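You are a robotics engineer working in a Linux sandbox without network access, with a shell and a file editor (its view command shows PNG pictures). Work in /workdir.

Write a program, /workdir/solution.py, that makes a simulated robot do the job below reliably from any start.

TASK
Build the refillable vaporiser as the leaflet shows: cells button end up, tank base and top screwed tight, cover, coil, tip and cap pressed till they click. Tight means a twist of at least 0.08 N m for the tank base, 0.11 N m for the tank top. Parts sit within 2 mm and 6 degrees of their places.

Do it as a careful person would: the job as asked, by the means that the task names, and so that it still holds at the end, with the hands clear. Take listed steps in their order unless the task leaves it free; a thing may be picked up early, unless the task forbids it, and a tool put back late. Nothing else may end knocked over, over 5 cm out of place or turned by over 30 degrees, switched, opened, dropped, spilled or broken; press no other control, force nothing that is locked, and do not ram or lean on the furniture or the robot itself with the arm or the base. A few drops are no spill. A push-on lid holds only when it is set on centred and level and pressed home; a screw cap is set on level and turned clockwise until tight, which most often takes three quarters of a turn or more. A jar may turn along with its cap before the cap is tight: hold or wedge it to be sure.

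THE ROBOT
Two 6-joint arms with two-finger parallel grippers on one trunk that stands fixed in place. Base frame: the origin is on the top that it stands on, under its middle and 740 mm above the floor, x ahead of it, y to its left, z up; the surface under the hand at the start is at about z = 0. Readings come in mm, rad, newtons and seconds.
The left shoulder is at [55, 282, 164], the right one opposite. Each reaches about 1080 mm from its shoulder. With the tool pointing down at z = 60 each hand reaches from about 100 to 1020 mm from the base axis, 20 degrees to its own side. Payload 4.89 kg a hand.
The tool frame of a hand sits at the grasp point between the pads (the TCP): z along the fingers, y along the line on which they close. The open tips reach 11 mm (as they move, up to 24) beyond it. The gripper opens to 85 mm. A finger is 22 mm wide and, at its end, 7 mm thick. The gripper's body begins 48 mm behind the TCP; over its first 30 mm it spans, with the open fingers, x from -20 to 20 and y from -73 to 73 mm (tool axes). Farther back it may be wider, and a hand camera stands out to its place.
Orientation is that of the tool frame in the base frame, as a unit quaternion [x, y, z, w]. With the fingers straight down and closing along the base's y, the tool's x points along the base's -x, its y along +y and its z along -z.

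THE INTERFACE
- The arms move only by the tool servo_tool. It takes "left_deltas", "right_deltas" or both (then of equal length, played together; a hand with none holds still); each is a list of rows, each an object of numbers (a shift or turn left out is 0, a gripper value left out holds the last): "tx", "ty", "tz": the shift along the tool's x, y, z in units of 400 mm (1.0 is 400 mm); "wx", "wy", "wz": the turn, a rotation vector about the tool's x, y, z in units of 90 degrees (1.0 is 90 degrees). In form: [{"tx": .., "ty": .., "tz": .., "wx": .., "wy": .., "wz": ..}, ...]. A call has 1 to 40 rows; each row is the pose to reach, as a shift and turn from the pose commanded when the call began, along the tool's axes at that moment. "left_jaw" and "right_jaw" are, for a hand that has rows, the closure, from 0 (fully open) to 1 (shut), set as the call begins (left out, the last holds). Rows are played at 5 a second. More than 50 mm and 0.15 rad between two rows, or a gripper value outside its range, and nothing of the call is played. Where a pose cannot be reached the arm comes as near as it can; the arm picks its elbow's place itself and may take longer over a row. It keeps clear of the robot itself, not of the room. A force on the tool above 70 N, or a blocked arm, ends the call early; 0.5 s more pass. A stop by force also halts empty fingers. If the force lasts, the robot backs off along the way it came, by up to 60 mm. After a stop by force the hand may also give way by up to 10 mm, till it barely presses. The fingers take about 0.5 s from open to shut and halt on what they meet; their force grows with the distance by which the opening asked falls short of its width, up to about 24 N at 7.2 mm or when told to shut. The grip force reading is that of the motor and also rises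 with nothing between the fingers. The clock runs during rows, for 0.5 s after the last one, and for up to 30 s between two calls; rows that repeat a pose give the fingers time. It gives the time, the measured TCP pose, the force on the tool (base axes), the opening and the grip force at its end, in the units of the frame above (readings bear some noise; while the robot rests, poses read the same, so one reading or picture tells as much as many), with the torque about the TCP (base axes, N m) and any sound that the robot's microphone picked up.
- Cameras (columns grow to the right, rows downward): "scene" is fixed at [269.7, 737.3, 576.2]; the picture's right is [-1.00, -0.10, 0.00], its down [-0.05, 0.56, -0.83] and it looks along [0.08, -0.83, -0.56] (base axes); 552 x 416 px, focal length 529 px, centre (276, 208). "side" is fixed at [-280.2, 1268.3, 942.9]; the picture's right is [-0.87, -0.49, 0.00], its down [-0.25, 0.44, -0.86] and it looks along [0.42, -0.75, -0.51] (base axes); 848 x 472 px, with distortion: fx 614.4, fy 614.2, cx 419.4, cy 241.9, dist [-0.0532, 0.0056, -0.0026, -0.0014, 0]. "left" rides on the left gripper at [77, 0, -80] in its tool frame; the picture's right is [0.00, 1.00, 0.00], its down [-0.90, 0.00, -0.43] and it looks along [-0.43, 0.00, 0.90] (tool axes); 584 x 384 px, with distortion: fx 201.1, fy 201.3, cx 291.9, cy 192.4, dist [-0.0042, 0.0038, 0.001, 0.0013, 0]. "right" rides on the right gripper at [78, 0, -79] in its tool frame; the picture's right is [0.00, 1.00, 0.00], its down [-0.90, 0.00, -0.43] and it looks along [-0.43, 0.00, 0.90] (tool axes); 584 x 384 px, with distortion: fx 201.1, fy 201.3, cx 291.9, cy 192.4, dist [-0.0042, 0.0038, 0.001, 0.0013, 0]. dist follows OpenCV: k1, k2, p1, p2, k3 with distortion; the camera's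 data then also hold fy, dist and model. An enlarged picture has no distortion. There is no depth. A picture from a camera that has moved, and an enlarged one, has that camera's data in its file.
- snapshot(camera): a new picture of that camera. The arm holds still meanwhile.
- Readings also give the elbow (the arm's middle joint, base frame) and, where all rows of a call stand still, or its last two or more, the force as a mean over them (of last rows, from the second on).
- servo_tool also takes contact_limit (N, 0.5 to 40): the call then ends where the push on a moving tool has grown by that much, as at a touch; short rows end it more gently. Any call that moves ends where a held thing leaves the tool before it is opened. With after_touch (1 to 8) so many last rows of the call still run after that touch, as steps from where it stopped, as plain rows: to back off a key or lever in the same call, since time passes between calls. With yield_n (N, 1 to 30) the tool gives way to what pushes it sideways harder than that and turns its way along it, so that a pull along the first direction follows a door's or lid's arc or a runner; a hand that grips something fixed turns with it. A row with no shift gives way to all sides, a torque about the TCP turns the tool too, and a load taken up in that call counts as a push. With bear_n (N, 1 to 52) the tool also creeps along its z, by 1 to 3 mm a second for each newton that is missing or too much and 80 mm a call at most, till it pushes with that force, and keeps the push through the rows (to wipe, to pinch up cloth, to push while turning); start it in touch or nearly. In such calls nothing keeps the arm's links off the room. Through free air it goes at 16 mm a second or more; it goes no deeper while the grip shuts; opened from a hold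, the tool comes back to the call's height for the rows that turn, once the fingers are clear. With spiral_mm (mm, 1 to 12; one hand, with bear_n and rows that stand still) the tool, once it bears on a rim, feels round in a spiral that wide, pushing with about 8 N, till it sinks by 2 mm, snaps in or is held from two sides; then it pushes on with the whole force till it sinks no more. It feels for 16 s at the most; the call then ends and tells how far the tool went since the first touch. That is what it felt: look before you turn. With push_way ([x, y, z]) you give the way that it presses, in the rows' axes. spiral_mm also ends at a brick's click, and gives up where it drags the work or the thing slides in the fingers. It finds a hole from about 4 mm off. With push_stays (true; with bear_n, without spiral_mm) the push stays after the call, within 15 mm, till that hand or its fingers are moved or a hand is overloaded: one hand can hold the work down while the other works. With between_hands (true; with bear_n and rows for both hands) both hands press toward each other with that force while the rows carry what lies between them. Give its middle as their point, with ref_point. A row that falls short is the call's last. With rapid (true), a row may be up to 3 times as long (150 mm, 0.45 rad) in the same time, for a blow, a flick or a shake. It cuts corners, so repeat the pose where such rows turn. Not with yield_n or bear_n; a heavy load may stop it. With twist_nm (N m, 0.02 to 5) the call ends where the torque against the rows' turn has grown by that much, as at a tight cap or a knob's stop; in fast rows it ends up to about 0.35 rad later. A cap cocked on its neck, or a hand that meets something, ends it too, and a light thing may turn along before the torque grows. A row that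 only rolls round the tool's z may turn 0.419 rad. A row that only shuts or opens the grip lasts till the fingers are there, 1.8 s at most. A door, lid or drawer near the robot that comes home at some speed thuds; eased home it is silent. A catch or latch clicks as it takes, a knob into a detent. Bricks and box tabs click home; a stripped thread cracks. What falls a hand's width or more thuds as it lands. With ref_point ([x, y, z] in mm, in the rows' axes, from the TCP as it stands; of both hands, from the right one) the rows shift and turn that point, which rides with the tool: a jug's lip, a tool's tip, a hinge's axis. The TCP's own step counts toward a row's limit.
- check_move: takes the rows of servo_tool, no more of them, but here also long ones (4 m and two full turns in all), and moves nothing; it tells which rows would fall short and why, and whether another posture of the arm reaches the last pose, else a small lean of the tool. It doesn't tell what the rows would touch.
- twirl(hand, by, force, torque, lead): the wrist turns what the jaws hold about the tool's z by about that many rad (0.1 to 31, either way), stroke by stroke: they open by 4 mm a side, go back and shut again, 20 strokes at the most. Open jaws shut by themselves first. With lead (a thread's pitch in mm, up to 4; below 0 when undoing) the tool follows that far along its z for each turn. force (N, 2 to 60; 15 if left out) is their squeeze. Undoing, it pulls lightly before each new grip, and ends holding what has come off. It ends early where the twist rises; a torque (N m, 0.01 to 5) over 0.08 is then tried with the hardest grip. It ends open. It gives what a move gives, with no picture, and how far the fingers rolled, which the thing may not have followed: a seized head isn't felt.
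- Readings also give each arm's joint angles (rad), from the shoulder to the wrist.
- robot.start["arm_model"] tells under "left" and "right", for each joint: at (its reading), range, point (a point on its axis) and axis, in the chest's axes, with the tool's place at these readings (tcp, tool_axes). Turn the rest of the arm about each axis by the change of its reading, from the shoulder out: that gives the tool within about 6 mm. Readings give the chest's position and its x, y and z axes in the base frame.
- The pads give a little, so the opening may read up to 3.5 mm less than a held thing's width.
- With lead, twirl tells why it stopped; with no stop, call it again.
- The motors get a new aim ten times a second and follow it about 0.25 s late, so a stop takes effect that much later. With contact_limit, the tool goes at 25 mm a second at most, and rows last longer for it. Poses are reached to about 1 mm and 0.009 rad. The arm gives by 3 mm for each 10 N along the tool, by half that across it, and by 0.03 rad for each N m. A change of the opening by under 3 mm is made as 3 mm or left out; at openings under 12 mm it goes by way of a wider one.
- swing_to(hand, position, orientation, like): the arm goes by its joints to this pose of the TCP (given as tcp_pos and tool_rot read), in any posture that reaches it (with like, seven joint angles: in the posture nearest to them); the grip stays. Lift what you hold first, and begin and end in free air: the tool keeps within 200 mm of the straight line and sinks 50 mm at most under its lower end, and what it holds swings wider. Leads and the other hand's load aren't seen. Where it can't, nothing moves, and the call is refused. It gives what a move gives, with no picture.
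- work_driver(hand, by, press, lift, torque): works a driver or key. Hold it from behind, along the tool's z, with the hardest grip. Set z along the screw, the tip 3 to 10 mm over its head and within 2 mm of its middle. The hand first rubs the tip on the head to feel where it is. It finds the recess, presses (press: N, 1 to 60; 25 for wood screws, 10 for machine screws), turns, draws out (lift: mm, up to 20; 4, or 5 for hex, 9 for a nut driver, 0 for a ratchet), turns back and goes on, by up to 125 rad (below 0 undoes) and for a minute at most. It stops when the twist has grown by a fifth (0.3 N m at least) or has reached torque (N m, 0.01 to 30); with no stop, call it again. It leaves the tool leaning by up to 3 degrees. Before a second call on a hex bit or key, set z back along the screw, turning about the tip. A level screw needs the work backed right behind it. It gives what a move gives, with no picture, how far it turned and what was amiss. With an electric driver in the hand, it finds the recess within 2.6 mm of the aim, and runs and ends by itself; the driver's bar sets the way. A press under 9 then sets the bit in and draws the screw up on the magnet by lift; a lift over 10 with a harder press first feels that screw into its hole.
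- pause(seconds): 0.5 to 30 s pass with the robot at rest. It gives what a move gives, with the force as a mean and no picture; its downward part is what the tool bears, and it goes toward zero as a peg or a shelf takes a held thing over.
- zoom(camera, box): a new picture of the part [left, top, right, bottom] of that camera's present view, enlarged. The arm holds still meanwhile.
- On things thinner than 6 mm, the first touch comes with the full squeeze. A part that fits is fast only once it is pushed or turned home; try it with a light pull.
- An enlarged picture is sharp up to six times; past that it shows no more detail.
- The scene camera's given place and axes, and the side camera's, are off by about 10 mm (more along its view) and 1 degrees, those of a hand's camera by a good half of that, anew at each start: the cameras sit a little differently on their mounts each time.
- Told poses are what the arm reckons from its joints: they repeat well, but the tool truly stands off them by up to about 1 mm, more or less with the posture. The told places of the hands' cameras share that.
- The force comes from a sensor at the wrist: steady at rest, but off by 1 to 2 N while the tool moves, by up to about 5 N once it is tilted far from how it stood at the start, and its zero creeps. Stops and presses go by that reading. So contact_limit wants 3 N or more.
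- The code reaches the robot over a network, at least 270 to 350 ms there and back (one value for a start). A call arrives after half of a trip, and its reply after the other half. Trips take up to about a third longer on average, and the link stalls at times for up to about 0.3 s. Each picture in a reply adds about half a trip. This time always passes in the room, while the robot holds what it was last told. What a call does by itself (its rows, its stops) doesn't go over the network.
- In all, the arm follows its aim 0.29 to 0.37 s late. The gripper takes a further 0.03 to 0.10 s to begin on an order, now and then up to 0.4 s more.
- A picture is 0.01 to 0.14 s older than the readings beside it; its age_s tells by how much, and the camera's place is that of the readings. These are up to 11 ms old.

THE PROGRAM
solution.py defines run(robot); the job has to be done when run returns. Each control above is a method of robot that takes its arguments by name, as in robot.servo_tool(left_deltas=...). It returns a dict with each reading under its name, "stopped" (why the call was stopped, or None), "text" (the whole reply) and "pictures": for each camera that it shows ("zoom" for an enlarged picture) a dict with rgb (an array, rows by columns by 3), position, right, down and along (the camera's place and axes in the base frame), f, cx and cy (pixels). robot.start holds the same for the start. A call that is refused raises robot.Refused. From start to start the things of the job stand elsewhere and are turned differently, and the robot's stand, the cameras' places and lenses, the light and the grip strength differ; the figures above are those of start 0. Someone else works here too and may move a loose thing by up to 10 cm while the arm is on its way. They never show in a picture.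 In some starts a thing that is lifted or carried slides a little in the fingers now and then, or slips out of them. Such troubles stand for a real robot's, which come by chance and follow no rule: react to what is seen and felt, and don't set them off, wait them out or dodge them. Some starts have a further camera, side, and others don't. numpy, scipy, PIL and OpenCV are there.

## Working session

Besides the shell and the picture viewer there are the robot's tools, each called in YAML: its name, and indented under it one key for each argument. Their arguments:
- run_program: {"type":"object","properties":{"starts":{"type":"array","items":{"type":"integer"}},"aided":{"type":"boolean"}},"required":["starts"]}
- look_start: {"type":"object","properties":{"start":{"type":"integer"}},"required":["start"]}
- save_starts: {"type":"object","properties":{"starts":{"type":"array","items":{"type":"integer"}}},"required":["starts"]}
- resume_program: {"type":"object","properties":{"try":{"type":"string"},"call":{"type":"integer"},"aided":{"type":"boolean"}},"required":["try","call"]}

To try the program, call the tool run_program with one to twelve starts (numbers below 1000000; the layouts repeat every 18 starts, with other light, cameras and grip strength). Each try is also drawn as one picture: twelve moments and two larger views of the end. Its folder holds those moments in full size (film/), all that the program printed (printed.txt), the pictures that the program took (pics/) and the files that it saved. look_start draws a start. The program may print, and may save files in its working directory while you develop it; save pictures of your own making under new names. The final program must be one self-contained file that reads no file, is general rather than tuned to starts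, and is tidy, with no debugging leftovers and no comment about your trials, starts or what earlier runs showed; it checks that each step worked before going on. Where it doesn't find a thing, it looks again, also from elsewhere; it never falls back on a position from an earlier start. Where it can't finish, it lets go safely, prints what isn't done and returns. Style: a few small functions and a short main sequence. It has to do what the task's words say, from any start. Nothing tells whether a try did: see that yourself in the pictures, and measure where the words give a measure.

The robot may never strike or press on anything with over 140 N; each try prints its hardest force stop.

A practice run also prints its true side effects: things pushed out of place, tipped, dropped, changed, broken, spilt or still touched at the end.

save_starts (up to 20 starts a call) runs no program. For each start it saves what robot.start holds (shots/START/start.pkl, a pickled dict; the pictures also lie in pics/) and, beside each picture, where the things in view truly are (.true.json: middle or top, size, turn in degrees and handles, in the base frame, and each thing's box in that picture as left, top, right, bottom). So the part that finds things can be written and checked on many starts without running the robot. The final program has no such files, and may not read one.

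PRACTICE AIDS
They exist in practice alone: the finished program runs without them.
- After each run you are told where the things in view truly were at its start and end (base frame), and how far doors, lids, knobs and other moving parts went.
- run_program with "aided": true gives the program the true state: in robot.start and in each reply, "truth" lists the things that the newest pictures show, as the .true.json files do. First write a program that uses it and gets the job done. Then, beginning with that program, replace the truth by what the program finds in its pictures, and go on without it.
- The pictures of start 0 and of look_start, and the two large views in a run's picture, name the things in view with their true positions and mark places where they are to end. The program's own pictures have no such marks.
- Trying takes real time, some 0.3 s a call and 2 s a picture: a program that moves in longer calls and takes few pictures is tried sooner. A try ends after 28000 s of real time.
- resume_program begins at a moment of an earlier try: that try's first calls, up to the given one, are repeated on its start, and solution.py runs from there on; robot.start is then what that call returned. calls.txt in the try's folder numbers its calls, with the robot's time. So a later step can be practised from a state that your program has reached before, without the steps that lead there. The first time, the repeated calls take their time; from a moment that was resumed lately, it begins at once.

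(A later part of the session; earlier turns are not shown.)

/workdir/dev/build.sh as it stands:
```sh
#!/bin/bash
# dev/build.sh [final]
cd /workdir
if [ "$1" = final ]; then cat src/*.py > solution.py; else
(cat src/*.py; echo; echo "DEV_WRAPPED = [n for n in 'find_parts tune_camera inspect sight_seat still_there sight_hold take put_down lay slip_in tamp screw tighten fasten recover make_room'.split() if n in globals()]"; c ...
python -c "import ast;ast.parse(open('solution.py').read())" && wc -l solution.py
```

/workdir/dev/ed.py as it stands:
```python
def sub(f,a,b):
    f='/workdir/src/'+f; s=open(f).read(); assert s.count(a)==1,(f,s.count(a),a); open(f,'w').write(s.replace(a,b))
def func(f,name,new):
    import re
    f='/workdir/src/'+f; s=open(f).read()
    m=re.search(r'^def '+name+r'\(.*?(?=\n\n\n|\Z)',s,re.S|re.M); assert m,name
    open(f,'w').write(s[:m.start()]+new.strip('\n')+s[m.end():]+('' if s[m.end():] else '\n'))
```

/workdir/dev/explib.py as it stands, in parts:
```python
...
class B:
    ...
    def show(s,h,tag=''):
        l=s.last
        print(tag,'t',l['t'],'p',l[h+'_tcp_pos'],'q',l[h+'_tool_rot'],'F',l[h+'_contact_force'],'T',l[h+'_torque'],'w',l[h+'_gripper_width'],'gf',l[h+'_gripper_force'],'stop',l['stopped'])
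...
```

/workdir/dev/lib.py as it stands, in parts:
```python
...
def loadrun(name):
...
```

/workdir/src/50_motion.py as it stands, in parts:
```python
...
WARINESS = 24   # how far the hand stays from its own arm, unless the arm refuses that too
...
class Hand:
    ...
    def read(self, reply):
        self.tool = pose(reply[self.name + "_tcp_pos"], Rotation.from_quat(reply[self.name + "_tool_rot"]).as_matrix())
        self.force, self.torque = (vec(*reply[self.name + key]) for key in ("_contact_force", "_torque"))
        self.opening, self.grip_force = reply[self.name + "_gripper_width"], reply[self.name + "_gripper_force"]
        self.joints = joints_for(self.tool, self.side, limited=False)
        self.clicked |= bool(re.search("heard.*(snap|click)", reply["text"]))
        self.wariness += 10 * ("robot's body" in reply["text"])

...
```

```bash
cd /workdir; dev/build.sh
```

```text
1636 solution.py
```

run_program:
  starts: [0,9,1,11,6]
  aided: true

```text
start 0: the program ran to its end; ended at 1015 s after 510 calls; force stops 0; side effects: none; picture: runs/025_start0/film.png
truly, at the start (base frame, mm): vaporiser body middle [365.0, 113.0, 38.0], turned 58.0 degrees; battery cell middle [327.0, 284.0, 33.0], turned 132.0 degrees; battery cell middle [287.0, 39.0, 33.0], turned -77.0 degrees; air ring middle [334.0, -79.0, 17.0], turned -89.0 degrees; seal ring middle [334.0, -131.0, 16.0], turned -90.0 degrees; tank tube middle [252.0, 110.0, 13.0], turned 132.0 degrees; cell cover middle [447.0, 291.0, 8.0], turned -8.0 degrees; tank base middle [245.0, -107.0, 15.0], turned 160.0 degrees; heating coil middle [405.0, 29.0, 6.0], turned -63.0 degrees; tank top middle [467.0, -205.0, 12.0], turned 139.0 degrees; drip tip middle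 [105.0, -83.0, 8.0], turned 130.0 degrees; dust cap middle [233.0, -22.0, 7.0], turned 60.0 degrees; dosing plunger middle [384.0, 406.0, 63.0], turned -90.0 degrees; dosing plunger middle [384.0, 450.0, 63.0], turned -90.0 degrees; leaflet middle [618.0, 68.0, 133.0], turned -94.0 degrees; dosing plunger middle [384.0, 494.0, 63.0], turned -90.0 degrees
truly, at the end (base frame, mm): vaporiser body middle [366.0, 114.0, 38.0], turned 53.0 degrees; battery cell middle [349.0, 91.0, 39.0], turned 126.0 degrees; battery cell middle [363.0, 110.0, 39.0], turned -35.0 degrees; air ring middle [381.0, 134.0, 89.0], turned -124.0 degrees; seal ring middle [381.0, 134.0, 95.0], turned 174.0 degrees; tank tube middle [381.0, 134.0, 110.0], turned 80.0 degrees; cell cover middle [356.0, 101.0, 68.0], turned 53.0 degrees; tank base middle [381.0, 134.0, 87.0], turned -147.0 degrees; heating coil middle [381.0, 134.0, 106.0], turned -3.0 degrees; tank top middle [381.0, 134.0, 123.0], turned 169.0 degrees; drip tip middle [381.0, 134.0, 140.0], turned -101.0 degrees; dust cap middle [381.0, 134.0, 147.0], turned 125.0 degrees; leaflet middle [618.0, 68.0, 133.0], turned -94.0 degrees; dosing plunger middle [384.0, 406.0, 63.0], turned -90.0 degrees; dosing plunger middle [384.0, 450.0, 63.0], turned -90.0 degrees; thumb nut middle [294.0, 415.0, 9.0], turned -90.0 degrees
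Setback: the cover has moved
The vaporiser is built.

start 9: the program ran to its end; ended at 2150 s after 1130 calls; force stops 0; side effects: none; picture: runs/025_start9/film.png
truly, at the start (base frame, mm): vaporiser body middle [25.0, -204.0, 38.0], turned 71.0 degrees; battery cell middle [286.0, 327.0, 9.0], turned 179.0 degrees; battery cell middle [238.0, 39.0, 33.0], turned -85.0 degrees; air ring middle [234.0, -79.0, 17.0], turned -90.0 degrees; seal ring middle [234.0, -131.0, 16.0], turned -90.0 degrees; tank tube middle [122.0, 98.0, 13.0], turned 102.0 degrees; cell cover middle [10.0, 197.0, 8.0], turned -30.0 degrees; tank base middle [119.0, -231.0, 15.0], turned -50.0 degrees; heating coil middle [222.0, -221.0, 6.0], turned 61.0 degrees; tank top middle [298.0, 57.0, 12.0], turned -154.0 degrees; drip tip middle [188.0, -114.0, 8.0], turned -32.0 degrees; dust cap middle [137.0, -164.0, 7.0], turned 20.0 degrees; leaflet middle [517.0, 8.0, 133.0], turned -93.0 degrees
truly, at the end (base frame, mm): vaporiser body middle [29.0, -194.0, 38.0], turned 73.0 degrees; battery cell middle [28.0, -198.0, 39.0], turned -81.0 degrees; battery cell middle [21.0, -221.0, 39.0], turned -73.0 degrees; air ring middle [234.0, -79.0, 17.0], turned -90.0 degrees; seal ring middle [234.0, -131.0, 16.0], turned -90.0 degrees; tank tube middle [122.0, 98.0, 13.0], turned 102.0 degrees; cell cover middle [399.0, 240.0, 8.0], turned -22.0 degrees; tank base middle [119.0, -231.0, 15.0], turned -50.0 degrees; heating coil middle [222.0, -221.0, 6.0], turned 61.0 degrees; tank top middle [298.0, 57.0, 12.0], turned -154.0 degrees; drip tip middle [188.0, -114.0, 8.0], turned -32.0 degrees; dust cap middle [137.0, -164.0, 7.0], turned 20.0 degrees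; dosing plunger middle [284.0, 406.0, 63.0], turned -90.0 degrees; dosing plunger middle [284.0, 450.0, 63.0], turned -90.0 degrees; leaflet middle [517.0, 8.0, 133.0], turned -93.0 degrees; thumb nut middle [194.0, 415.0, 9.0], turned -90.0 degrees
Setback: the left arm fell short: stopped in row 15 (left hand): the held thing left the tool; the commanded pose is now the measured one
Setback: the cover doesn't go onto its seat
Setback: the cover doesn't go onto its seat
Setback: the cover doesn't go onto its seat
Setback: the cover has slipped out
Setback: the cover doesn't go onto its seat
Setback: the cover has slid in the fingers
Setback: the cover doesn't go onto its seat
Setback: the cover doesn't go onto its seat
Setback: the cover doesn't go onto its seat
Setback: the cover has slid in the fingers
Setback: the cover doesn't go onto its seat
Not done: cover, tank base, air ring, coil, seal ring, tube, tank top, drip tip, dust cap

start 1: the program ran to its end; ended at 1120 s after 555 calls; force stops 0; side effects: none; picture: runs/025_start1/film.png
truly, at the start (base frame, mm): vaporiser body middle [407.0, 107.0, 38.0], turned 155.0 degrees; battery cell middle [425.0, 213.0, 33.0], turned -91.0 degrees; battery cell middle [329.0, 11.0, 33.0], turned 93.0 degrees; air ring middle [334.0, -79.0, 17.0], turned -90.0 degrees; seal ring middle [334.0, -131.0, 16.0], turned -90.0 degrees; tank tube middle [470.0, -156.0, 13.0], turned 4.0 degrees; cell cover middle [214.0, 199.0, 8.0], turned -77.0 degrees; tank base middle [376.0, -287.0, 15.0], turned -95.0 degrees; heating coil middle [290.0, 100.0, 6.0], turned 17.0 degrees; tank top middle [429.0, 10.0, 12.0], turned -152.0 degrees; drip tip middle [234.0, 15.0, 8.0], turned -9.0 degrees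; dust cap middle [269.0, -71.0, 7.0], turned -162.0 degrees; leaflet middle [594.0, 117.0, 133.0], turned -86.0 degrees; dosing plunger middle [384.0, 406.0, 63.0], turned -90.0 degrees; dosing plunger middle [384.0, 450.0, 63.0], turned -90.0 degrees; dosing plunger middle [384.0, 494.0, 63.0], turned -90.0 degrees
truly, at the end (base frame, mm): vaporiser body middle [409.0, 108.0, 38.0], turned 155.0 degrees; battery cell middle [413.0, 106.0, 39.0], turned -115.0 degrees; battery cell middle [435.0, 97.0, 39.0], turned 125.0 degrees; air ring middle [386.0, 119.0, 89.0], turned 170.0 degrees; seal ring middle [386.0, 119.0, 95.0], turned -104.0 degrees; tank tube middle [386.0, 119.0, 110.0], turned 84.0 degrees; cell cover middle [424.0, 102.0, 68.0], turned -24.0 degrees; tank base middle [386.0, 119.0, 87.0], turned -44.0 degrees; heating coil middle [386.0, 119.0, 106.0], turned -117.0 degrees; tank top middle [386.0, 119.0, 123.0], turned -153.0 degrees; drip tip middle [386.0, 119.0, 140.0], turned -62.0 degrees; dust cap middle [386.0, 119.0, 147.0], turned -98.0 degrees; leaflet middle [594.0, 117.0, 133.0], turned -86.0 degrees; dosing plunger middle [384.0, 406.0, 63.0], turned -90.0 degrees; dosing plunger middle [384.0, 450.0, 63.0], turned -90.0 degrees; thumb nut middle [294.0, 415.0, 9.0], turned -90.0 degrees
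Setback: the coil has moved
The vaporiser is built.

start 11: the program ran to its end; ended at 1597 s after 786 calls; force stops 0; side effects: none; picture: runs/025_start11/film.png
truly, at the start (base frame, mm): vaporiser body middle [183.0, 63.0, 38.0], turned -155.0 degrees; battery cell middle [475.0, 158.0, 33.0], turned -156.0 degrees; battery cell middle [459.0, 108.0, 33.0], turned -117.0 degrees; air ring middle [334.0, -179.0, 17.0], turned -90.0 degrees; seal ring middle [334.0, -231.0, 16.0], turned -90.0 degrees; tank tube middle [445.0, -7.0, 13.0], turned 102.0 degrees; cell cover middle [190.0, -90.0, 8.0], turned -138.0 degrees; tank base middle [402.0, -94.0, 15.0], turned 103.0 degrees; heating coil middle [447.0, -71.0, 6.0], turned -135.0 degrees; tank top middle [259.0, -333.0, 12.0], turned -19.0 degrees; drip tip middle [486.0, -146.0, 8.0], turned -17.0 degrees; dust cap middle [277.0, -215.0, 7.0], turned 57.0 degrees; leaflet middle [617.0, 16.0, 133.0], turned -90.0 degrees; dosing plunger middle [384.0, 306.0, 63.0], turned -90.0 degrees
truly, at the end (base frame, mm): vaporiser body middle [187.0, 55.0, 38.0], turned -164.0 degrees; battery cell middle [191.0, 56.0, 39.0], turned 175.0 degrees; battery cell middle [214.0, 62.0, 39.0], turned -160.0 degrees; air ring middle [163.0, 47.0, 89.0], turned -163.0 degrees; seal ring middle [163.0, 48.0, 95.0], turned -13.0 degrees; tank tube middle [163.0, 48.0, 110.0], turned 88.0 degrees; cell cover middle [203.0, 59.0, 68.0], turned -164.0 degrees; tank base middle [163.0, 47.0, 87.0], turned 0.0 degrees; heating coil middle [163.0, 47.0, 106.0], turned -155.0 degrees; tank top middle [163.0, 47.0, 123.0], turned -12.0 degrees; drip tip middle [163.0, 47.0, 140.0], turned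 -2.0 degrees; dust cap middle [163.0, 47.0, 147.0], turned -1.0 degrees; thumb nut middle [294.0, 315.0, 9.0], turned -90.0 degrees; dosing plunger middle [384.0, 306.0, 63.0], turned -90.0 degrees; dosing plunger middle [384.0, 350.0, 63.0], turned -90.0 degrees; thumb nut middle [294.0, 385.0, 9.0], turned -90.0 degrees
Setback: the cover has moved
Setback: the tank base has moved
Setback: the tank base has moved
Setback: the tank base has moved
The vaporiser is built.

start 6: the program ran to its end; ended at 1031 s after 445 calls; force stops 0; side effects: none; picture: runs/025_start6/film.png
truly, at the start (base frame, mm): vaporiser body middle [375.0, -109.0, 38.0], turned 126.0 degrees; battery cell middle [392.0, 53.0, 33.0], turned -155.0 degrees; battery cell middle [247.0, 39.0, 33.0], turned 138.0 degrees; air ring middle [284.0, -179.0, 17.0], turned -90.0 degrees; seal ring middle [284.0, -231.0, 16.0], turned -90.0 degrees; tank tube middle [257.0, 115.0, 13.0], turned -103.0 degrees; cell cover middle [169.0, 149.0, 8.0], turned 77.0 degrees; tank base middle [75.0, -222.0, 15.0], turned -87.0 degrees; heating coil middle [209.0, -139.0, 6.0], turned -84.0 degrees; tank top middle [351.0, 4.0, 12.0], turned 111.0 degrees; drip tip middle [212.0, -99.0, 8.0], turned -180.0 degrees; dust cap middle [166.0, -228.0, 7.0], turned 143.0 degrees; leaflet middle [555.0, 71.0, 133.0], turned -93.0 degrees; dosing plunger middle [334.0, 306.0, 63.0], turned -90.0 degrees; dosing plunger middle [334.0, 350.0, 63.0], turned -90.0 degrees; dosing plunger middle [334.0, 394.0, 63.0], turned -90.0 degrees
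truly, at the end (base frame, mm): vaporiser body middle [502.0, -261.0, 38.0], turned -114.0 degrees; battery cell middle [504.0, -258.0, 39.0], turned -118.0 degrees; battery cell middle [513.0, -235.0, 39.0], turned -156.0 degrees; air ring middle [284.0, -179.0, 17.0], turned -90.0 degrees; seal ring middle [284.0, -231.0, 16.0], turned -90.0 degrees; tank tube middle [257.0, 115.0, 13.0], turned -103.0 degrees; cell cover middle [509.0, -247.0, 68.0], turned 67.0 degrees; tank base middle [492.0, -285.0, 87.0], turned -19.0 degrees; heating coil middle [209.0, -139.0, 6.0], turned -84.0 degrees; tank top middle [351.0, 4.0, 12.0], turned 111.0 degrees; drip tip middle [212.0, -99.0, 8.0], turned -180.0 degrees; dust cap middle [166.0, -228.0, 7.0], turned 143.0 degrees; leaflet middle [555.0, 71.0, 133.0], turned -93.0 degrees
Setback: the fingers missed the body
Setback: the cover has moved
Setback: the left arm finds no free way
Setback: the left arm finds no free way
Setback: the left arm finds no free way
Setback: the left arm finds no free way
Setback: the left arm finds no free way
Setback: the left arm finds no free way
Setback: the left arm finds no free way
Setback: the left arm finds no free way
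Setback: the left arm finds no free way
Setback: the left arm finds no free way
Setback: the left arm finds no free way
Setback: the left arm finds no free way
Setback: the left arm finds no free way
Setback: the left arm finds no free way
Setback: the left arm finds no free way
Not done: air ring, coil, seal ring, tube, tank top, drip tip, dust cap
```

```bash
cd /workdir; cat > dev/show.sh <<'E'
#!/bin/bash
# dev/show.sh RUN FROM TO : condensed log between call numbers
awk -v a=$2 -v b=$3 '{ if (match($0,/^   #[0-9]+/)) n=substr($1,2)+0; if (n>=a && n<=b) print }' /workdir/runs/$1/log.txt | grep -v -E '^(SIGHT_HOLD|CHECK_HOLD|SIGHT_SEAT|FASTEN|LAY)|^STILL' | sed -E 's/\(left hand\).*asked.*//; s/ cpu [0-9]+//; s/ z\[0.0, 0.0, 1.0\]//; s/ +/ /g; s/stopped in row [0-9]+ \(left hand\)://; s/ Tz -?0.0[0-4]?( |$)/ /' | cut -c1-170
E
cat > dev/sb.sh <<'E'
#!/bin/bash
# setbacks with call numbers
awk '{ if (match($0,/^   #[0-9]+/)) n=substr($1,2)+0; if ($0 ~ /PRINT|REFUSED|thud|crack|out of reach|left the tool/) print n": "substr($0,1,150) }' /workdir/runs/$1/log.txt | sed -E 's/ +/ /g'
E
chmod +x dev/*.sh; dev/sb.sh 025_start9; dev/sb.sh 025_start6 | head -5;  dev/sb.sh 025_start11
```

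```text
171: #171 t366 l24 p 250.4 154 121.6 F -0.2 -0.2 0.5 Tz 0.01 w 41.6 0.1 heard: thud | stopped in row 15 the held thing left the tool
171: PRINT Setback: the left arm fell short: stopped in row 15 (left hand): the held thing left the tool; the commanded pose is now the measured one
306: PRINT Setback: the cover doesn't go onto its seat
408: PRINT Setback: the cover doesn't go onto its seat
510: PRINT Setback: the cover doesn't go onto its seat
531: #531 t1016 l4 p 200.4 38.4 51.9 F 0.4 -0.1 0.1 Tz 0.02 w 22.8 0.1 stopped in row 4 the held thing left the tool
532: PRINT Setback: the cover has slipped out
668: PRINT Setback: the cover doesn't go onto its seat
690: PRINT Setback: the cover has slid in the fingers
793: PRINT Setback: the cover doesn't go onto its seat
895: PRINT Setback: the cover doesn't go onto its seat
997: PRINT Setback: the cover doesn't go onto its seat
1019: PRINT Setback: the cover has slid in the fingers
1122: PRINT Setback: the cover doesn't go onto its seat
1130: PRINT Not done: cover, tank base, air ring, coil, seal ring, tube, tank top, drip tip, dust cap
79: PRINT Setback: the fingers missed the body
199: PRINT Setback: the cover has moved
345: PRINT Setback: the left arm finds no free way
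352: PRINT Setback: the left arm finds no free way
359: PRINT Setback: the left arm finds no free way
126: PRINT Setback: the cover has moved
241: PRINT Setback: the tank base has moved
291: PRINT Setback: the tank base has moved
341: PRINT Setback: the tank base has moved
786: PRINT The vaporiser is built.
```

```bash
cd /workdir; dev/show.sh 025_start9 160 172; echo ...; dev/show.sh 025_start9 205 275
```

```text
 #160 t344 l24 jaw=45 p -29.1 129.1 140.7 F 0.5 0 0.6 w 45.6 0.0 
 #162 t347 l7 jaw=45 p 32.4 203.1 114 F 0 -0.3 0.4 w 45.6 0.0 
 identify cover 0.48 [ 11.3 198. 0. ] yaw 150.0 (vs truth@163 [ 1.3 1. -0.3] tilt 0 yaw -30.0)
 measure k[36, 37] cover 0:0.75 0:0.75 180:0.44 180:0.44 [ 11.2 198. 0. ] yaw 150.2 (vs truth@163 [ 1.2 1. -0.3] tilt 0 yaw -30.0)
 grasp building=False pitch -20>-20 w 50.8 at [ 11.6 198.7 22.9] yaw -120
TAKE
 #164 t354 l14 jaw=62.8 p 10.9 198.7 50.2 F -0.2 0 0.7 w 63.6 0.1 
 search still_there cover 0.50 off [-0.4 -0.4 0. ] n 165
 #166 t357 l6 contact=5 p 11 198.8 23 F -0.2 -0.5 0.4 w 63.6 0.1 
 search still_there cover 0.42 off [-0.3 -0.2 0. ] n 167
 search sight_hold cover 0.58 off [-0.6 -1.1 -4. ] n 168
 fit k[38] sight_hold cover borne 0.70 moved [-0.94 -0.03 0.68] 0.3deg -> [ 10.8 197.4 -1. ] yaw 150.2 z[0.003, 0.005, 1.0] (vs truth@168 [ 0.9 0.4 -1.3] tilt 0 yaw -30.0
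 fit k[39] sight_hold cover borne 0.76 moved [ 0.79 -0.46 -0.85] 0.4deg -> [ 10.4 197.5 -2.9] yaw 150.2 z[-0.046, -0.081, 0.996] (vs truth@168 [ 0.1 -0.1 -3.2] tilt 0 yaw
 #169 t360 l2 jaw=41.8 p 11 198.5 23.6 F -0.6 0 2.6 w 50.4 32.9 
 #170 t362 l4 p 11.8 199.1 50 F -0.2 -0.2 -0.3 w 50.4 33.0 
PUT_DOWN
 #171 t366 l24 p 250.4 154 121.6 F -0.2 -0.2 0.5 w 41.6 0.1 heard: thud | stopped in row 15 the held thing left the tool
PRINT Setback: the left arm fell short:  the held thing left the tool; the commanded pose is now the measured one
RECOVER
 #172 t368 l2 jaw=62.8 p 250.4 153.9 121.5 F -0.2 0 0.8 w 63.6 0.1 
...
 #209 t448 l39 jaw=45 p 50 -127.1 208.4 F 0.2 0 0.3 w 45.2 0.0 
 #211 t451 l6 jaw=45 p 17.3 -225.1 182.5 F 0.7 0.4 0.1 w 45.2 0.0 
 identify body 0.29 [ 25.2 -204.2 0. ] yaw 71.6 (vs truth@212 [0.2 0.8 0. ] tilt 0 yaw 72.0)
 measure k[40, 41] body 0:0.78 0:0.36 0:0.42 0:0.38 [ 25.2 -204.3 0. ] yaw 71.8 (vs truth@212 [0.2 0.7 0. ] tilt 0 yaw 72.0)
 #213 t456 l6 jaw=45 p 44.3 -143.3 208.7 F 0 -0.3 0.4 w 45.2 0.0 
 search sight_seat body 0.79 off [-0.3 0. 0. ] n 214
 fit k[42] sight_seat body borne 0.77 moved [0.03 0.06 0. ] 0.0deg -> [ 25. -204.3 0. ] yaw 71.8 (vs truth@214 [-0. 0.7 0. ] tilt 0 yaw 72.0)
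 fit k[43] sight_seat body borne 0.76 moved [0. 0. 0.] 0.0deg -> [ 25. -204.3 0. ] yaw 71.8 (vs truth@214 [-0. 0.7 0. ] tilt 0 yaw 72.0)
 grasp building=True pitch -0>0 w 32.0 at [169.1 174.4 27.6] yaw 46
INSPECT cover
 #215 t462 l14 jaw=45 p 223.6 233.2 139.6 F 0.5 -0.3 0.2 w 45.2 0.2 
 #217 t464 l5 jaw=45 p 152.5 159 114.2 F 0.7 0.2 0.1 w 45.2 0.0 
 identify cover 0.45 [168.7 174. 0. ] yaw 46.4 (vs truth@218 [-0.3 -0. -0.3] tilt 180 yaw 46.0)
 measure k[44, 45] cover 0:0.68 0:0.68 180:0.54 180:0.54 [168.7 174. 0. ] yaw 46.3 (vs truth@218 [-0.3 -0. -0.3] tilt 180 yaw 46.0)
 grasp building=True pitch -0>0 w 32.0 at [168.7 174. 27.6] yaw 46
TAKE
 #219 t469 l4 jaw=44 p 168.5 174.3 52.6 F 0 -0.3 0.3 w 45.2 0.1 
 search still_there cover 0.61 off [0.3 0.5 0. ] n 220
 #221 t471 l6 contact=5 p 168.7 174.2 27.8 F 0.5 -0.2 0.5 w 45.2 0.1 
 search still_there cover 0.48 off [0.4 0.4 0. ] n 222
 search sight_hold cover 0.64 off [ 0.7 0.7 -0.2] n 223
 fit k[46] sight_hold cover borne 0.78 moved [-0.46 -0.01 -0.26] 0.0deg -> [169. 174.3 0.3] yaw 46.3 z[-0.0, -0.0, 1.0] (vs truth@223 [ 0. 0.3 -0. ] tilt 180 yaw 46.0)
 fit k[47] sight_hold cover borne 0.71 moved [ 0.31 -0.01 -0.3 ] 0.5deg -> [169.1 174.4 0.1] yaw 46.3 z[-0.002, -0.002, 1.0] (vs truth@223 [ 0.1 0.4 -0.2] tilt 180 yaw 46
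 #224 t475 l2 jaw=23 p 168.7 174.2 27.9 F 0 0.4 0.9 w 32.0 39.3 
 #225 t477 l4 p 168.5 174.3 51.6 F 0.1 -0.1 -0.4 w 32.0 39.0 
 #226 t481 l16 p 21.8 -220.6 116.7 F 0.1 -0.1 0.3 w 32.0 38.8 
 search still_there body 0.57 off [ 0. -0.4 0. ] n 227
 search sight_hold cover 0.63 off [ 0.7 2.2 -2.6] n 228
 fit k[48] sight_hold cover borne 0.70 moved [-1.17 0.46 1.54] 1.2deg -> [ 21.8 -218.8 87.6] yaw 72.4 z[-0.006, -0.026, 1.0] (vs truth@228 [ 0.8 2. -1.7] tilt 180 yaw 72.
 fit k[49] sight_hold cover borne 0.70 moved [ 0.76 0.45 -1.02] 0.8deg -> [ 21.8 -218.7 87.6] yaw 72.4 z[-0.006, -0.026, 1.0] (vs truth@228 [ 0.8 2.1 -1.7] tilt 180 yaw 7
 slide 2.5
SLIP_IN cover
 #229 t484 l2 p 20.8 -221.3 116.4 F 0.5 0.1 0.5 w 32.0 39.5 
 #230 t487 l14 contact=4 p 20.9 -221.2 98.5 F 0.1 -0.3 0.7 w 32.0 39.5 stopped in row 10 changed by as much as was asked
 #231 t490 l8 bear=6 p 21 -221.5 98.5 F -0.1 1 5.3 w 32.0 38.9 
 #232 t491 l2 p 21 -221.4 98.5 F 0.2 0.2 0.9 w 32.0 39.7 
 #233 t492 l2 p 20.9 -221.1 101.4 F 0.3 -0.5 0 w 32.0 39.2 
 #234 t494 l2 p 19.3 -221.2 101.6 F 0.5 -0.2 0.3 w 32.0 38.9 
 #235 t495 l8 contact=4 p 19.1 -221.2 98.7 F 0.3 0.2 0.8 w 32.0 38.8 stopped in row 4 changed by as much as was asked
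 #236 t498 l8 bear=6 p 19.1 -221.4 98.7 F 0.3 0.5 5 w 32.0 39.0 
 #237 t499 l2 p 19.2 -221.3 98.7 F 0.5 -0.1 0.5 w 32.0 38.9 
 #238 t501 l2 p 19 -221.5 101.7 F 0.4 0.1 -0.4 w 32.0 39.3 
 #239 t502 l2 p 18.3 -220.8 101.7 F 0.3 -0.1 -0.1 w 32.0 39.0 
 #240 t504 l8 contact=4 p 18.4 -221 98.5 F 0.1 -0.1 0.5 w 32.0 39.3 stopped in row 4 changed by as much as was asked
 #241 t507 l8 bear=6 p 18.5 -221.1 98.5 F -0.2 0.4 4.9 w 32.0 39.5 
 #242 t508 l2 p 19.1 -220.3 98.6 F 0.2 -0.5 0.4 w 32.0 39.1 
 #243 t509 l2 p 19.2 -220.3 101.6 F 0.5 -0.4 -0.5 w 32.0 39.4 
 #244 t511 l2 p 18.8 -219 101.4 F 0.1 -0.2 -0.2 w 32.0 38.8 
 #245 t513 l8 contact=4 p 18.9 -219.1 98.5 F -0.1 -0.3 0.6 w 32.0 40.0 stopped in row 4 changed by as much as was asked
 #246 t515 l8 bear=6 p 19 -219.3 98.5 F -0.1 0.8 4.9 w 32.0 38.8 
 #247 t517 l2 p 19 -219.3 98.5 F 0.1 0.1 0.6 w 32.0 39.0 
 #248 t518 l2 p 19.1 -219.3 101.4 F 0.1 -0.5 -0.1 w 32.0 39.5 
 #249 t520 l2 p 18.9 -219.3 101.3 F -0.2 -0.1 -0.4 w 32.0 39.4 
 #250 t521 l8 contact=4 p 20.2 -219.4 98.6 F 0 0 0.9 w 32.0 39.1 stopped in row 4 changed by as much as was asked
 #251 t524 l8 bear=6 p 19.9 -219.3 98.6 F 0.3 0.9 5.3 w 32.0 39.5 
 #252 t525 l2 p 19.9 -219.3 98.6 F 0.6 0 0.8 w 32.0 39.6 
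 #253 t527 l2 p 19.7 -219.4 101.3 F 0.3 0 -0.6 w 32.0 38.7 
 #254 t528 l2 p 20.8 -219.9 101.5 F 0.1 0.2 -0.2 w 32.0 39.5 
 #255 t530 l8 contact=4 p 20.7 -220.1 98.6 F -0.2 0 0.7 w 32.0 39.0 stopped in row 4 changed by as much as was asked
 #256 t532 l8 bear=6 p 20.8 -220.3 98.6 F -0.1 1 4.8 w 32.0 39.8 
 #257 t534 l2 p 20.8 -220.2 98.6 F 0 0.3 0.7 w 32.0 39.1 
 #258 t535 l2 p 20.7 -220.2 101.4 F 0.3 0.2 -0.4 w 32.0 39.7 
 #259 t537 l2 p 20.4 -221 101.4 F -0.1 0.1 -0.1 w 32.0 39.0 
 #260 t538 l8 contact=4 p 20.2 -221.1 98.5 F 0.5 -0.2 0.2 w 32.0 39.3 stopped in row 4 changed by as much as was asked
 #261 t541 l8 bear=6 p 20.3 -221.3 98.5 F 0.1 0.5 4.9 w 32.0 39.4 
 #262 t542 l2 p 20.3 -221.2 98.5 F 0.6 -0.2 0.3 w 32.0 39.8 
 #263 t544 l2 p 20.5 -221.3 102.1 F 0.4 -0.1 0 w 32.0 39.3 
 #264 t546 l3 p 19.2 -219.8 117.8 F 0.5 -0.1 -0.1 w 32.0 39.1 
 #265 t548 l6 p 43.5 -143 208.3 F 0 0 -0.4 w 32.0 39.5 
 search sight_seat body 0.77 off [0. 0. 0.] n 266
 fit k[50] sight_seat body borne 0.75 moved [ 0.13 -0.03 0. ] 0.0deg -> [ 25.1 -204.3 0. ] yaw 71.8 (vs truth@266 [0.1 0.7 0. ] tilt 0 yaw 72.0)
 fit k[51] sight_seat body borne 0.74 moved [0. 0. 0.] 0.0deg -> [ 25.1 -204.3 0. ] yaw 71.8 (vs truth@266 [0.1 0.7 0. ] tilt 0 yaw 72.0)
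 #267 t551 l6 p 19.8 -219.9 117.9 F 0.4 0.3 -0.1 w 32.0 39.5 
 search still_there body 0.59 off [ 0. -0.4 0. ] n 268
 search sight_hold cover 0.64 off [ 0.2 0.7 -0.8] n 269
 fit k[52] sight_hold cover borne 0.71 moved [-0.05 0.45 -0. ] 0.3deg -> [ 20. -218.1 88.8] yaw 72.0 z[-0.013, -0.027, 1.0] (vs truth@269 [-0.1 1.7 -1.5] tilt 180 yaw 72.
 fit k[53] sight_hold cover borne 0.73 moved [ 0.54 0.45 -0.73] 0.5deg -> [ 20. -218.1 88.8] yaw 72.0 z[-0.013, -0.028, 1.0] (vs truth@269 [-0.1 1.7 -1.5] tilt 180 yaw 72
 slide 0.2
SLIP_IN cover
 #270 t554 l2 p 20.5 -220.4 118 F 0.1 0 0.1 w 32.0 38.9 
 #271 t557 l14 contact=4 p 20.3 -221.2 98.5 F -0.2 -0.4 0.2 w 32.0 39.8 stopped in row 11 changed by as much as was asked
 #272 t560 l8 bear=6 p 19.9 -221.1 98.5 F 0.7 0.4 4.8 w 32.0 39.3 
 #273 t561 l2 p 20.2 -221.2 98.5 F -0.1 -0.1 0.3 w 32.0 39.4 
 #274 t562 l2 p 20.1 -221.2 101.5 F 0.6 0 0 w 32.0 38.9 
 #275 t564 l2 p 17.5 -219.5 101.4 F 0.3 -0.4 -0.4 w 32.0 38.6 
```

```bash
cd /workdir; python - <<'E'
exec(open('/workdir/dev/lib.py').read())
b,L,V,F=loadrun('025_start9')
ns=[161,163,216,218,220,228]
ims=[V[n].rgb[:,:,::-1] for n in ns]
ims=[np.clip(255*(i/255.)**.6,0,255).astype(np.uint8) for i in ims]
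cv2.imwrite('/tmp/a.png',np.vstack([np.hstack(ims[:2]),np.hstack(ims[2:4]),np.hstack(ims[4:])]))
E
```

```text
(no output)
```

View /tmp/a.png

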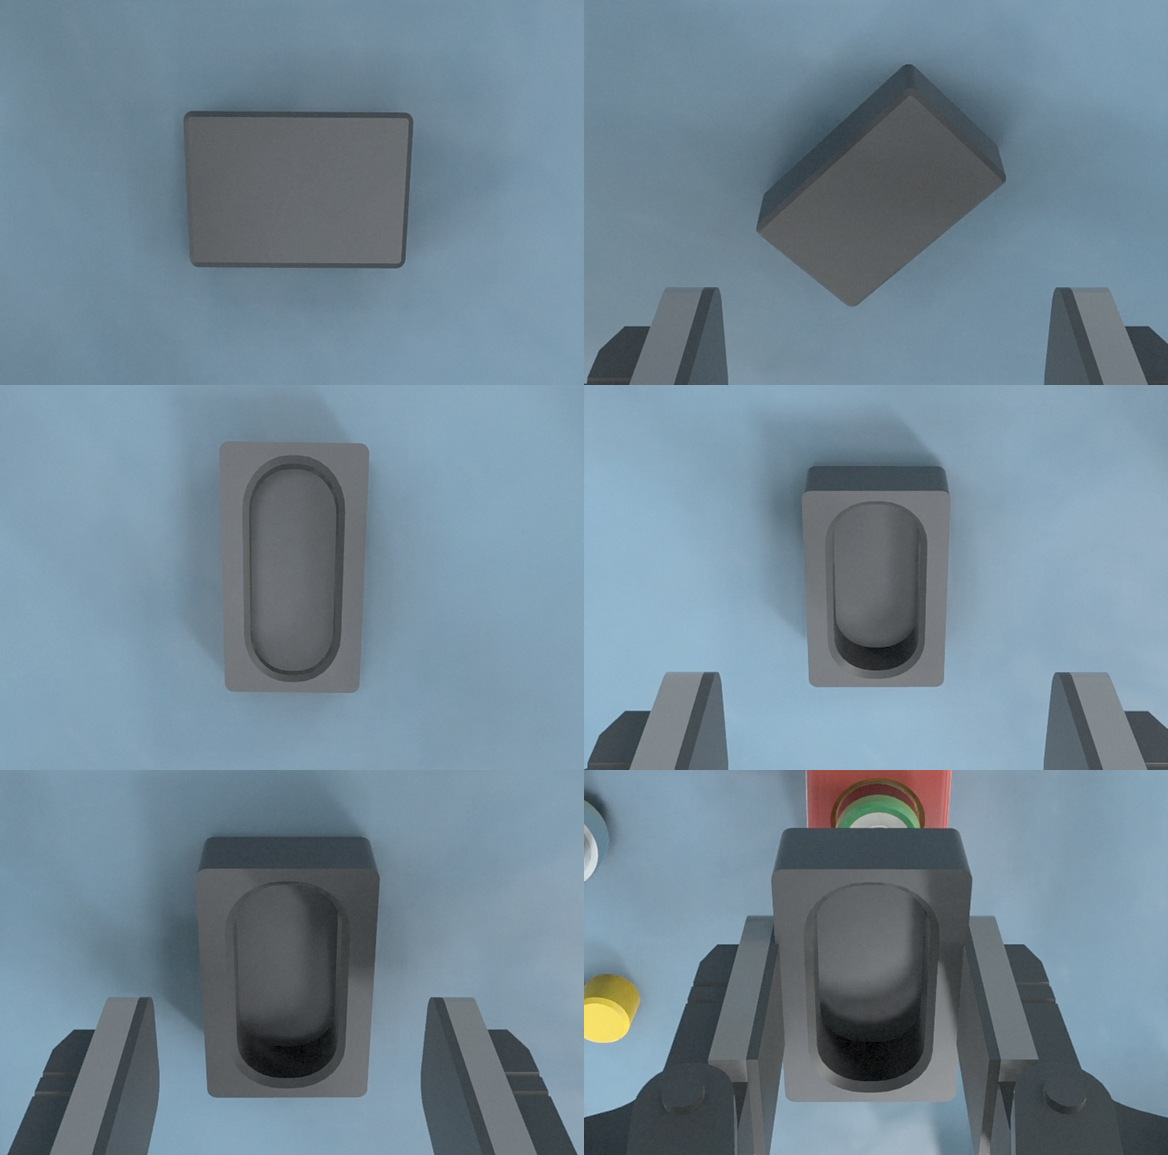

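```bash
cd /workdir; for r in 025_start0 025_start1 025_start11 025_start6 023_start1 023_start0; do echo -n "$r: "; grep -B1 '^  slide' runs/$r/log.txt | awk '/sight_hold/{n=$4; if ($5!="borne") n=$5} /slide/{printf "%s %s, ", n, $2}'; echo; done; dev/show.sh 025_start6 66 80; echo ...; dev/show.sh 025_start6 335 352
```

```text
025_start0: cell 0.3, cell 0.7, cover 0.8, base 0.2, ring 0.4, coil 1.2, coil 0.1, ring 0.8, tube 0.1, top 0.2, tip 0.5, tip 0.0, cap 2.0, 
025_start1: cell 1.2, cell 1.0, cover 0.9, base 0.2, ring 0.3, coil 0.8, coil 1.0, coil 2.9, ring 1.6, tube 0.5, top 0.9, tip 3.8, tip 0.2, cap 1.5, 
025_start11: cell 0.4, cell 0.6, cover 0.4, cover 2.4, base 0.3, base 0.2, base 0.3, ring 0.2, coil 1.0, coil 2.2, coil 0.5, ring 0.3, tube 0.5, top 0.7, tip 0.3, tip 0.1, cap 0.9, 
025_start6: body 0.4, cell 0.8, cell 0.4, cover 1.6, cover 1.5, base 0.1, 
023_start1: cell 0.7, cell 0.1, cover 1.2, cover 1.1, cover 0.9, base 0.1, ring 0.6, coil 0.4, coil 0.5, ring 0.7, tube 0.2, 
023_start0: cell 0.3, cell 0.3, cover 1.8, cover 1.0, cover 0.4, cover 0.6, cover 0.4, cover 0.4, cover 0.3, cover 0.3, 
 #67 t133 l6 jaw=45 p 399.8 -121 175.4 F -0.5 0.3 0.3 w 45.3 0.1 
 identify body 0.35 [ 375.1 -108.4 0. ] yaw 126.4 (vs truth@68 [0.1 0.6 0. ] tilt 0 yaw 126.0)
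 measure k[0, 1] body 0:0.80 0:0.57 0:0.24 0:0.31 [ 374.9 -108.4 0. ] yaw 126.2 (vs truth@68 [-0.1 0.6 0. ] tilt 0 yaw 126.0)
 grasp building=False pitch 35>35 w 32.0 at [ 369. -100.3 52.4] yaw -54
INSPECT body
 #69 t142 l23 jaw=45 p 421.4 -168 201.7 F -0.7 0 0 w 45.3 0.0 
 #71 t144 l5 jaw=45 p 360.7 -84.5 176.1 F 0 -0.2 0.1 w 45.3 0.1 
 identify body 0.38 [ 375.2 -108.1 0. ] yaw 125.6 (vs truth@72 [0.2 0.9 0. ] tilt 0 yaw 126.0)
 measure k[2, 3] body 0:0.70 0:0.42 0:0.37 0:0.23 [ 375.2 -108.4 0. ] yaw 126.0 (vs truth@72 [0.2 0.6 0. ] tilt 0 yaw 126.0)
 grasp building=False pitch 35>35 w 32.0 at [ 369.2 -100.2 52.4] yaw -54
TAKE
 #73 t149 l7 jaw=44 p 369.2 -100.1 113.4 F -1.2 0.5 -0.3 Tz 0.05 w 45.3 0.0 
 search still_there body 0.56 off [-0.4 0.4 0. ] n 74
 #75 t153 l12 contact=5 p 369.1 -100.2 52.4 F -1 0.6 0.2 w 45.3 0.1 
 search still_there body 0.41 off [ 1.1 -1.7 0. ] n 76
 search sight_hold body 0.65 off [ 0.5 -0.6 -4.2] n 77
 fit k[4] sight_hold body borne 0.56 moved [-1.24 -0.03 2.12] 1.2deg -> [ 376. -109.6 -1. ] yaw 126.0 z[0.012, -0.016, 1.0] (vs truth@77 [ 1.5 -1.2 -1. ] tilt 0 yaw 126.0
 fit k[5] sight_hold body borne 0.83 moved [ 0.39 -0.17 -0.08] 0.3deg -> [ 375.2 -108.7 -4.3] yaw 126.0 z[0.045, -0.062, 0.997] (vs truth@77 [ 1.9 -2. -4.5] tilt 0 yaw 12
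 #78 t156 l2 jaw=23 p 369.1 -100.2 52.5 F -1.9 1.1 -0.1 w 35.6 38.9 
 #79 t158 l2 jaw=44 p 369.1 -100.2 52.4 F -1.3 0.3 0 Tz 0.07 w 44.3 0.1 
PRINT Setback: the fingers missed the body
RECOVER
 #80 t159 l4 p 369.2 -100.2 92.9 F -1 0.5 -0.2 w 44.3 0.1 
FIND_PARTS
...
 #335 t707 l2 jaw=37 p 492.1 -284.4 109.8 F -0.3 -0.2 -0.2 w 36.9 0.0 
 #336 t709 l4 p 490.7 -284.1 136 F 0.1 -0.3 -0.2 w 36.9 0.2 
INSPECT body
 #337 t713 l13 jaw=45 p 473.5 -329.7 228.7 F -0.1 0.1 -0.2 w 45.0 0.2 
 #339 t715 l4 jaw=45 p 506.7 -231.8 202.1 F -0.2 -0.4 0.3 w 45.0 0.1 
 identify body 0.36 [ 502.1 -260.4 0. ] yaw -114.0 (vs truth@340 [0.1 0.6 0. ] tilt 0 yaw -114.0)
 measure k[62, 63] body 0:0.80 0:0.62 0:0.31 0:0.20 [ 502. -261.3 0. ] yaw -113.7 (vs truth@340 [ 0. -0.3 0. ] tilt 0 yaw -114.0)
 #341 t722 l6 jaw=45 p 446.6 -345.8 228.7 F 0.1 -0.2 -0.6 w 45.0 0.1 
 search sight_seat body 0.63 off [0.3 0.9 0. ] n 342
 fit k[64] sight_seat body borne 0.74 moved [ 0. -0.15 0. ] 0.5deg -> [ 502.3 -260.5 0. ] yaw -113.6 (vs truth@342 [0.3 0.5 0. ] tilt 0 yaw -114.0)
 fit k[65] sight_seat body borne 0.79 moved [-0.03 -0.01 0. ] 0.0deg -> [ 502.3 -260.5 0. ] yaw -113.6 (vs truth@342 [0.3 0.5 0. ] tilt 0 yaw -114.0)
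 grasp building=False pitch 20>20 w 30.6 at [ 284.8 -178.2 39.7] yaw 0
INSPECT air ring
 #343 t731 l21 jaw=45 p 307.1 -175.9 137.3 F -0.2 -0.4 -0.1 w 45.0 0.1 
 #345 t735 l15 jaw=45 p 280.2 -150.5 117.6 F -0.4 -0.3 0.1 w 45.0 0.0 
 identify air ring 0.47 [ 284. -178. 14.] yaw 0.0 (vs truth@346 [-0. 1. 0.5] tilt 0 yaw -90.0)
 measure k[66, 67] air ring 0:0.79 0:0.34 [ 284.1 -178.3 14. ] yaw 0.0 (vs truth@346 [0.1 0.7 0.5] tilt 0 yaw -90.0)
 grasp building=False pitch 20>20 w 30.6 at [ 284.5 -178.3 39.7] yaw 0
TAKE
PRINT Setback: the left arm finds no free way
RECOVER
 #347 t740 l4 p 280.2 -150.6 157.6 F 0.2 -0.1 -0.4 w 45.0 0.0 
 #348 t743 l10 jaw=45 p 446.9 -344.5 228.3 F -0.6 -0.1 0 w 45.0 0.0 
 search sight_seat body 0.65 off [0.4 0. 0. ] n 349
 fit k[68] sight_seat body borne 0.73 moved [-0.05 0.18 0. ] 0.3deg -> [ 502.6 -260.3 0. ] yaw -113.7 (vs truth@349 [0.6 0.7 0. ] tilt 0 yaw -114.0)
 fit k[69] sight_seat body borne 0.80 moved [-0.02 -0.01 0. ] 0.0deg -> [ 502.6 -260.3 0. ] yaw -113.7 (vs truth@349 [0.6 0.7 0. ] tilt 0 yaw -114.0)
 grasp building=False pitch 20>20 w 30.6 at [ 284.5 -178.3 39.7] yaw 0
INSPECT air ring
 #350 t752 l21 jaw=45 p 306.3 -176.3 137.2 F -0.3 -0.1 0 w 45.0 0.0 
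 #352 t756 l15 jaw=45 p 279.5 -150.8 117.3 F -0.2 -0.5 -0.2 w 45.0 0.0 
 identify air ring 0.45 [ 283.8 -177.9 14. ] yaw 0.0 (vs truth@353 [-0.2 1.1 0.5] tilt 0 yaw -90.0)
 measure k[70, 71] air ring 0:0.89 0:0.34 [ 284.2 -178.4 14. ] yaw 0.0 (vs truth@353 [0.2 0.6 0.5] tilt 0 yaw -90.0)
 grasp building=False pitch 20>20 w 30.6 at [ 284.6 -178.4 39.7] yaw 0
TAKE
PRINT Setback: the left arm finds no free way
RECOVER
```

```bash
cd /workdir; dev/show.sh 025_start11 232 242; echo ...; dev/show.sh 025_start11 282 292; echo ...;  dev/show.sh 025_start11 334 342; echo ...; dev/show.sh 025_start11 384 392
```

```text
 #232 t470 l5 p 333.3 -33.8 64.9 F 0.9 1.4 2.5 Tz 0.15 w 42.0 0.1 
 #233 t475 l13 jaw=45 p 236 67.6 211 F 0.9 0.5 -0.6 w 45.2 0.0 
 search sight_seat body 0.70 off [ 0.1 -0.3 0. ] n 234
 fit k[48] sight_seat body borne 0.77 moved [-0. 0.07 0. ] 0.0deg -> [183.7 62.6 0. ] yaw -154.8 (vs truth@234 [ 0.7 -0.4 0. ] tilt 0 yaw -155.0)
 fit k[49] sight_seat body borne 0.77 moved [0. 0. 0.] 0.0deg -> [183.7 62.6 0. ] yaw -154.8 (vs truth@234 [ 0.7 -0.4 0. ] tilt 0 yaw -155.0)
 grasp building=False pitch 35>-55 w 30.0 at [311.5 -43.2 27.9] yaw 22
INSPECT tank base
 #235 t479 l7 jaw=45 p 390.8 -9.1 150.3 F 0.1 0.7 -0.4 w 45.2 0.1 
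 #237 t483 l9 jaw=45 p 295.7 -48 124.4 F 1 0.7 -0.4 w 45.2 0.0 
 identify tank base 0.15 [330.1 -33.6 17.8] yaw 24.8 z[-0.884, -0.409, -0.225] (vs truth@238 [0.6 0.1 0.3] tilt 102 yaw 114.0)
 measure k[50, 51] tank base 103:0.62 0:0.27 103:0.63 21:0.25 [330.4 -34.1 17.8] yaw 22.7 z[-0.899, -0.376, -0.225] (vs truth@238 [0.7 0.2 0.3] tilt 102 yaw 114.0)
 grasp building=False pitch 35>-68 w 30.0 at [308. -43.4 29.4] yaw 23
TAKE
 #239 t487 l6 jaw=42 p 308 -43.6 69.1 F 1.1 0.4 -2.3 w 42.0 0.1 
 search still_there tank base 0.29 off [-0.5 -0.1 0. ] n 240
 #241 t490 l8 contact=5 p 308.1 -43.6 29.7 F 1.5 0.2 -2.2 w 42.0 0.1 
 search still_there tank base 0.17 off [5.2 2. 0. ] n 242
PRINT Setback: the tank base has moved
RECOVER
...
 #283 t578 l24 jaw=45 p 235.3 66.4 211.1 F 0.6 0.5 -1 w 44.8 0.1 
 search sight_seat body 0.70 off [1.3 0.3 0. ] n 284
 fit k[54] sight_seat body borne 0.77 moved [-0.09 0.06 0. ] 0.0deg -> [184. 62.9 0. ] yaw -154.8 (vs truth@284 [ 1. -0.1 0. ] tilt 0 yaw -155.0)
 fit k[55] sight_seat body borne 0.77 moved [-0. -0. 0.] 0.0deg -> [184. 62.9 0. ] yaw -154.8 (vs truth@284 [ 1. -0.1 0. ] tilt 0 yaw -155.0)
 grasp building=False pitch 35>-68 w 30.0 at [308.5 -44.5 29.4] yaw 23
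INSPECT tank base
 #285 t582 l7 jaw=45 p 387.5 -10 149.7 F 0.8 0.6 -0.5 w 44.8 0.0 
 #287 t586 l9 jaw=45 p 293.1 -49.5 123.6 F 1.3 0.5 -0.5 w 44.8 0.0 
 identify tank base 0.17 [330.1 -34.4 17.8] yaw 22.1 z[-0.903, -0.366, -0.225] (vs truth@288 [ 0.3 -0. 0.3] tilt 102 yaw 114.0)
 measure k[56, 57] tank base 103:0.65 103:0.65 0:0.29 21:0.29 [330.4 -34.2 17.8] yaw 22.5 z[-0.9, -0.372, -0.225] (vs truth@288 [0.7 0.2 0.3] tilt 102 yaw 114.0)
 grasp building=False pitch 35>-68 w 30.0 at [308. -43.4 29.4] yaw 22
TAKE
 #289 t590 l6 jaw=42 p 308.7 -43.5 69.4 F 1.4 0.1 -2.1 w 42.0 0.0 
 search still_there tank base 0.31 off [ 0.1 -0.2 0. ] n 290
 #291 t594 l8 contact=5 p 308.4 -43.6 29.1 F 1.3 0.4 -2.2 w 42.0 0.1 
 search still_there tank base 0.17 off [4.8 1.6 0. ] n 292
PRINT Setback: the tank base has moved
RECOVER
...
 #335 t684 l8 jaw=45 p 390.3 -40.4 150.8 F 0.5 0.8 -0.2 w 45.2 0.0 
 #337 t688 l9 jaw=45 p 287.1 -39.9 124.6 F 1 0.3 0 w 45.2 0.1 
 identify tank base 0.13 [330.3 -34.2 17.8] yaw 23.5 z[-0.894, -0.388, -0.225] (vs truth@338 [ 0.7 -0.1 0.3] tilt 102 yaw 114.0)
 measure k[62, 63] tank base 103:0.65 103:0.66 0:0.26 21:0.27 [330.4 -34.1 17.8] yaw 22.4 z[-0.901, -0.371, -0.225] (vs truth@338 [0.7 0.3 0.3] tilt 102 yaw 114.0)
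 grasp building=False pitch 35>-68 w 30.0 at [308.1 -43.3 29.4] yaw 22
TAKE
 #339 t693 l8 jaw=42 p 307.8 -43.5 69.3 F 0.8 0.2 -1.9 w 42.0 0.0 
 search still_there tank base 0.28 off [-0.6 -0.5 0. ] n 340
 #341 t696 l8 contact=5 p 307.6 -43.3 29.6 F 1.1 0.1 -2.1 w 42.0 0.0 
 search still_there tank base 0.17 off [3.9 1.3 0. ] n 342
PRINT Setback: the tank base has moved
RECOVER
...
 #385 t782 l7 jaw=45 p 374.5 6.7 150.4 F -0.3 0.7 -0.6 w 44.8 0.1 
 #387 t784 l6 jaw=45 p 294.1 -56.9 124.6 F 0.8 1.1 -0.8 w 44.8 0.1 
 identify tank base 0.18 [330.2 -34.3 17.8] yaw 22.1 z[-0.903, -0.366, -0.225] (vs truth@388 [0.4 0.1 0.3] tilt 102 yaw 114.0)
 measure k[68, 69] tank base 103:0.61 103:0.60 0:0.28 21:0.29 [330.4 -34.2 17.8] yaw 22.0 z[-0.903, -0.366, -0.225] (vs truth@388 [0.7 0.3 0.3] tilt 102 yaw 114.0)
 grasp building=False pitch 35>-68 w 30.0 at [308. -43.2 29.4] yaw 22
TAKE
 #389 t789 l7 jaw=42 p 307.8 -43.4 69.3 F 0.5 0.2 -2.5 w 42.0 0.0 
 search still_there tank base 0.29 off [-0.8 -0.5 0. ] n 390
 #391 t793 l8 contact=5 p 308 -43.7 29.5 F 1 0.4 -2.4 w 42.0 0.2 
 search still_there tank base 0.20 off [-2.3 -1.1 0. ] n 392
 search sight_hold tank base 0.51 off [ 0.7 0.3 -1.6] n 393
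 fit k[70] sight_hold tank base borne 0.38 moved [ 0.76 -0.22 0.71] 1.2deg -> [330.4 -34.4 16.4] yaw 22.0 z[-0.907, -0.367, -0.204] (vs truth@393 [ 0.5 -0. -0.7] tilt 102
 fit k[71] sight_hold tank base borne 0.75 moved [ 0.07 -0.37 -0.08] 0.3deg -> [331.2 -34.2 16.1] yaw 22.0 z[-0.907, -0.367, -0.206] (vs truth@393 [ 1.4 0.2 -1. ] tilt 10
```

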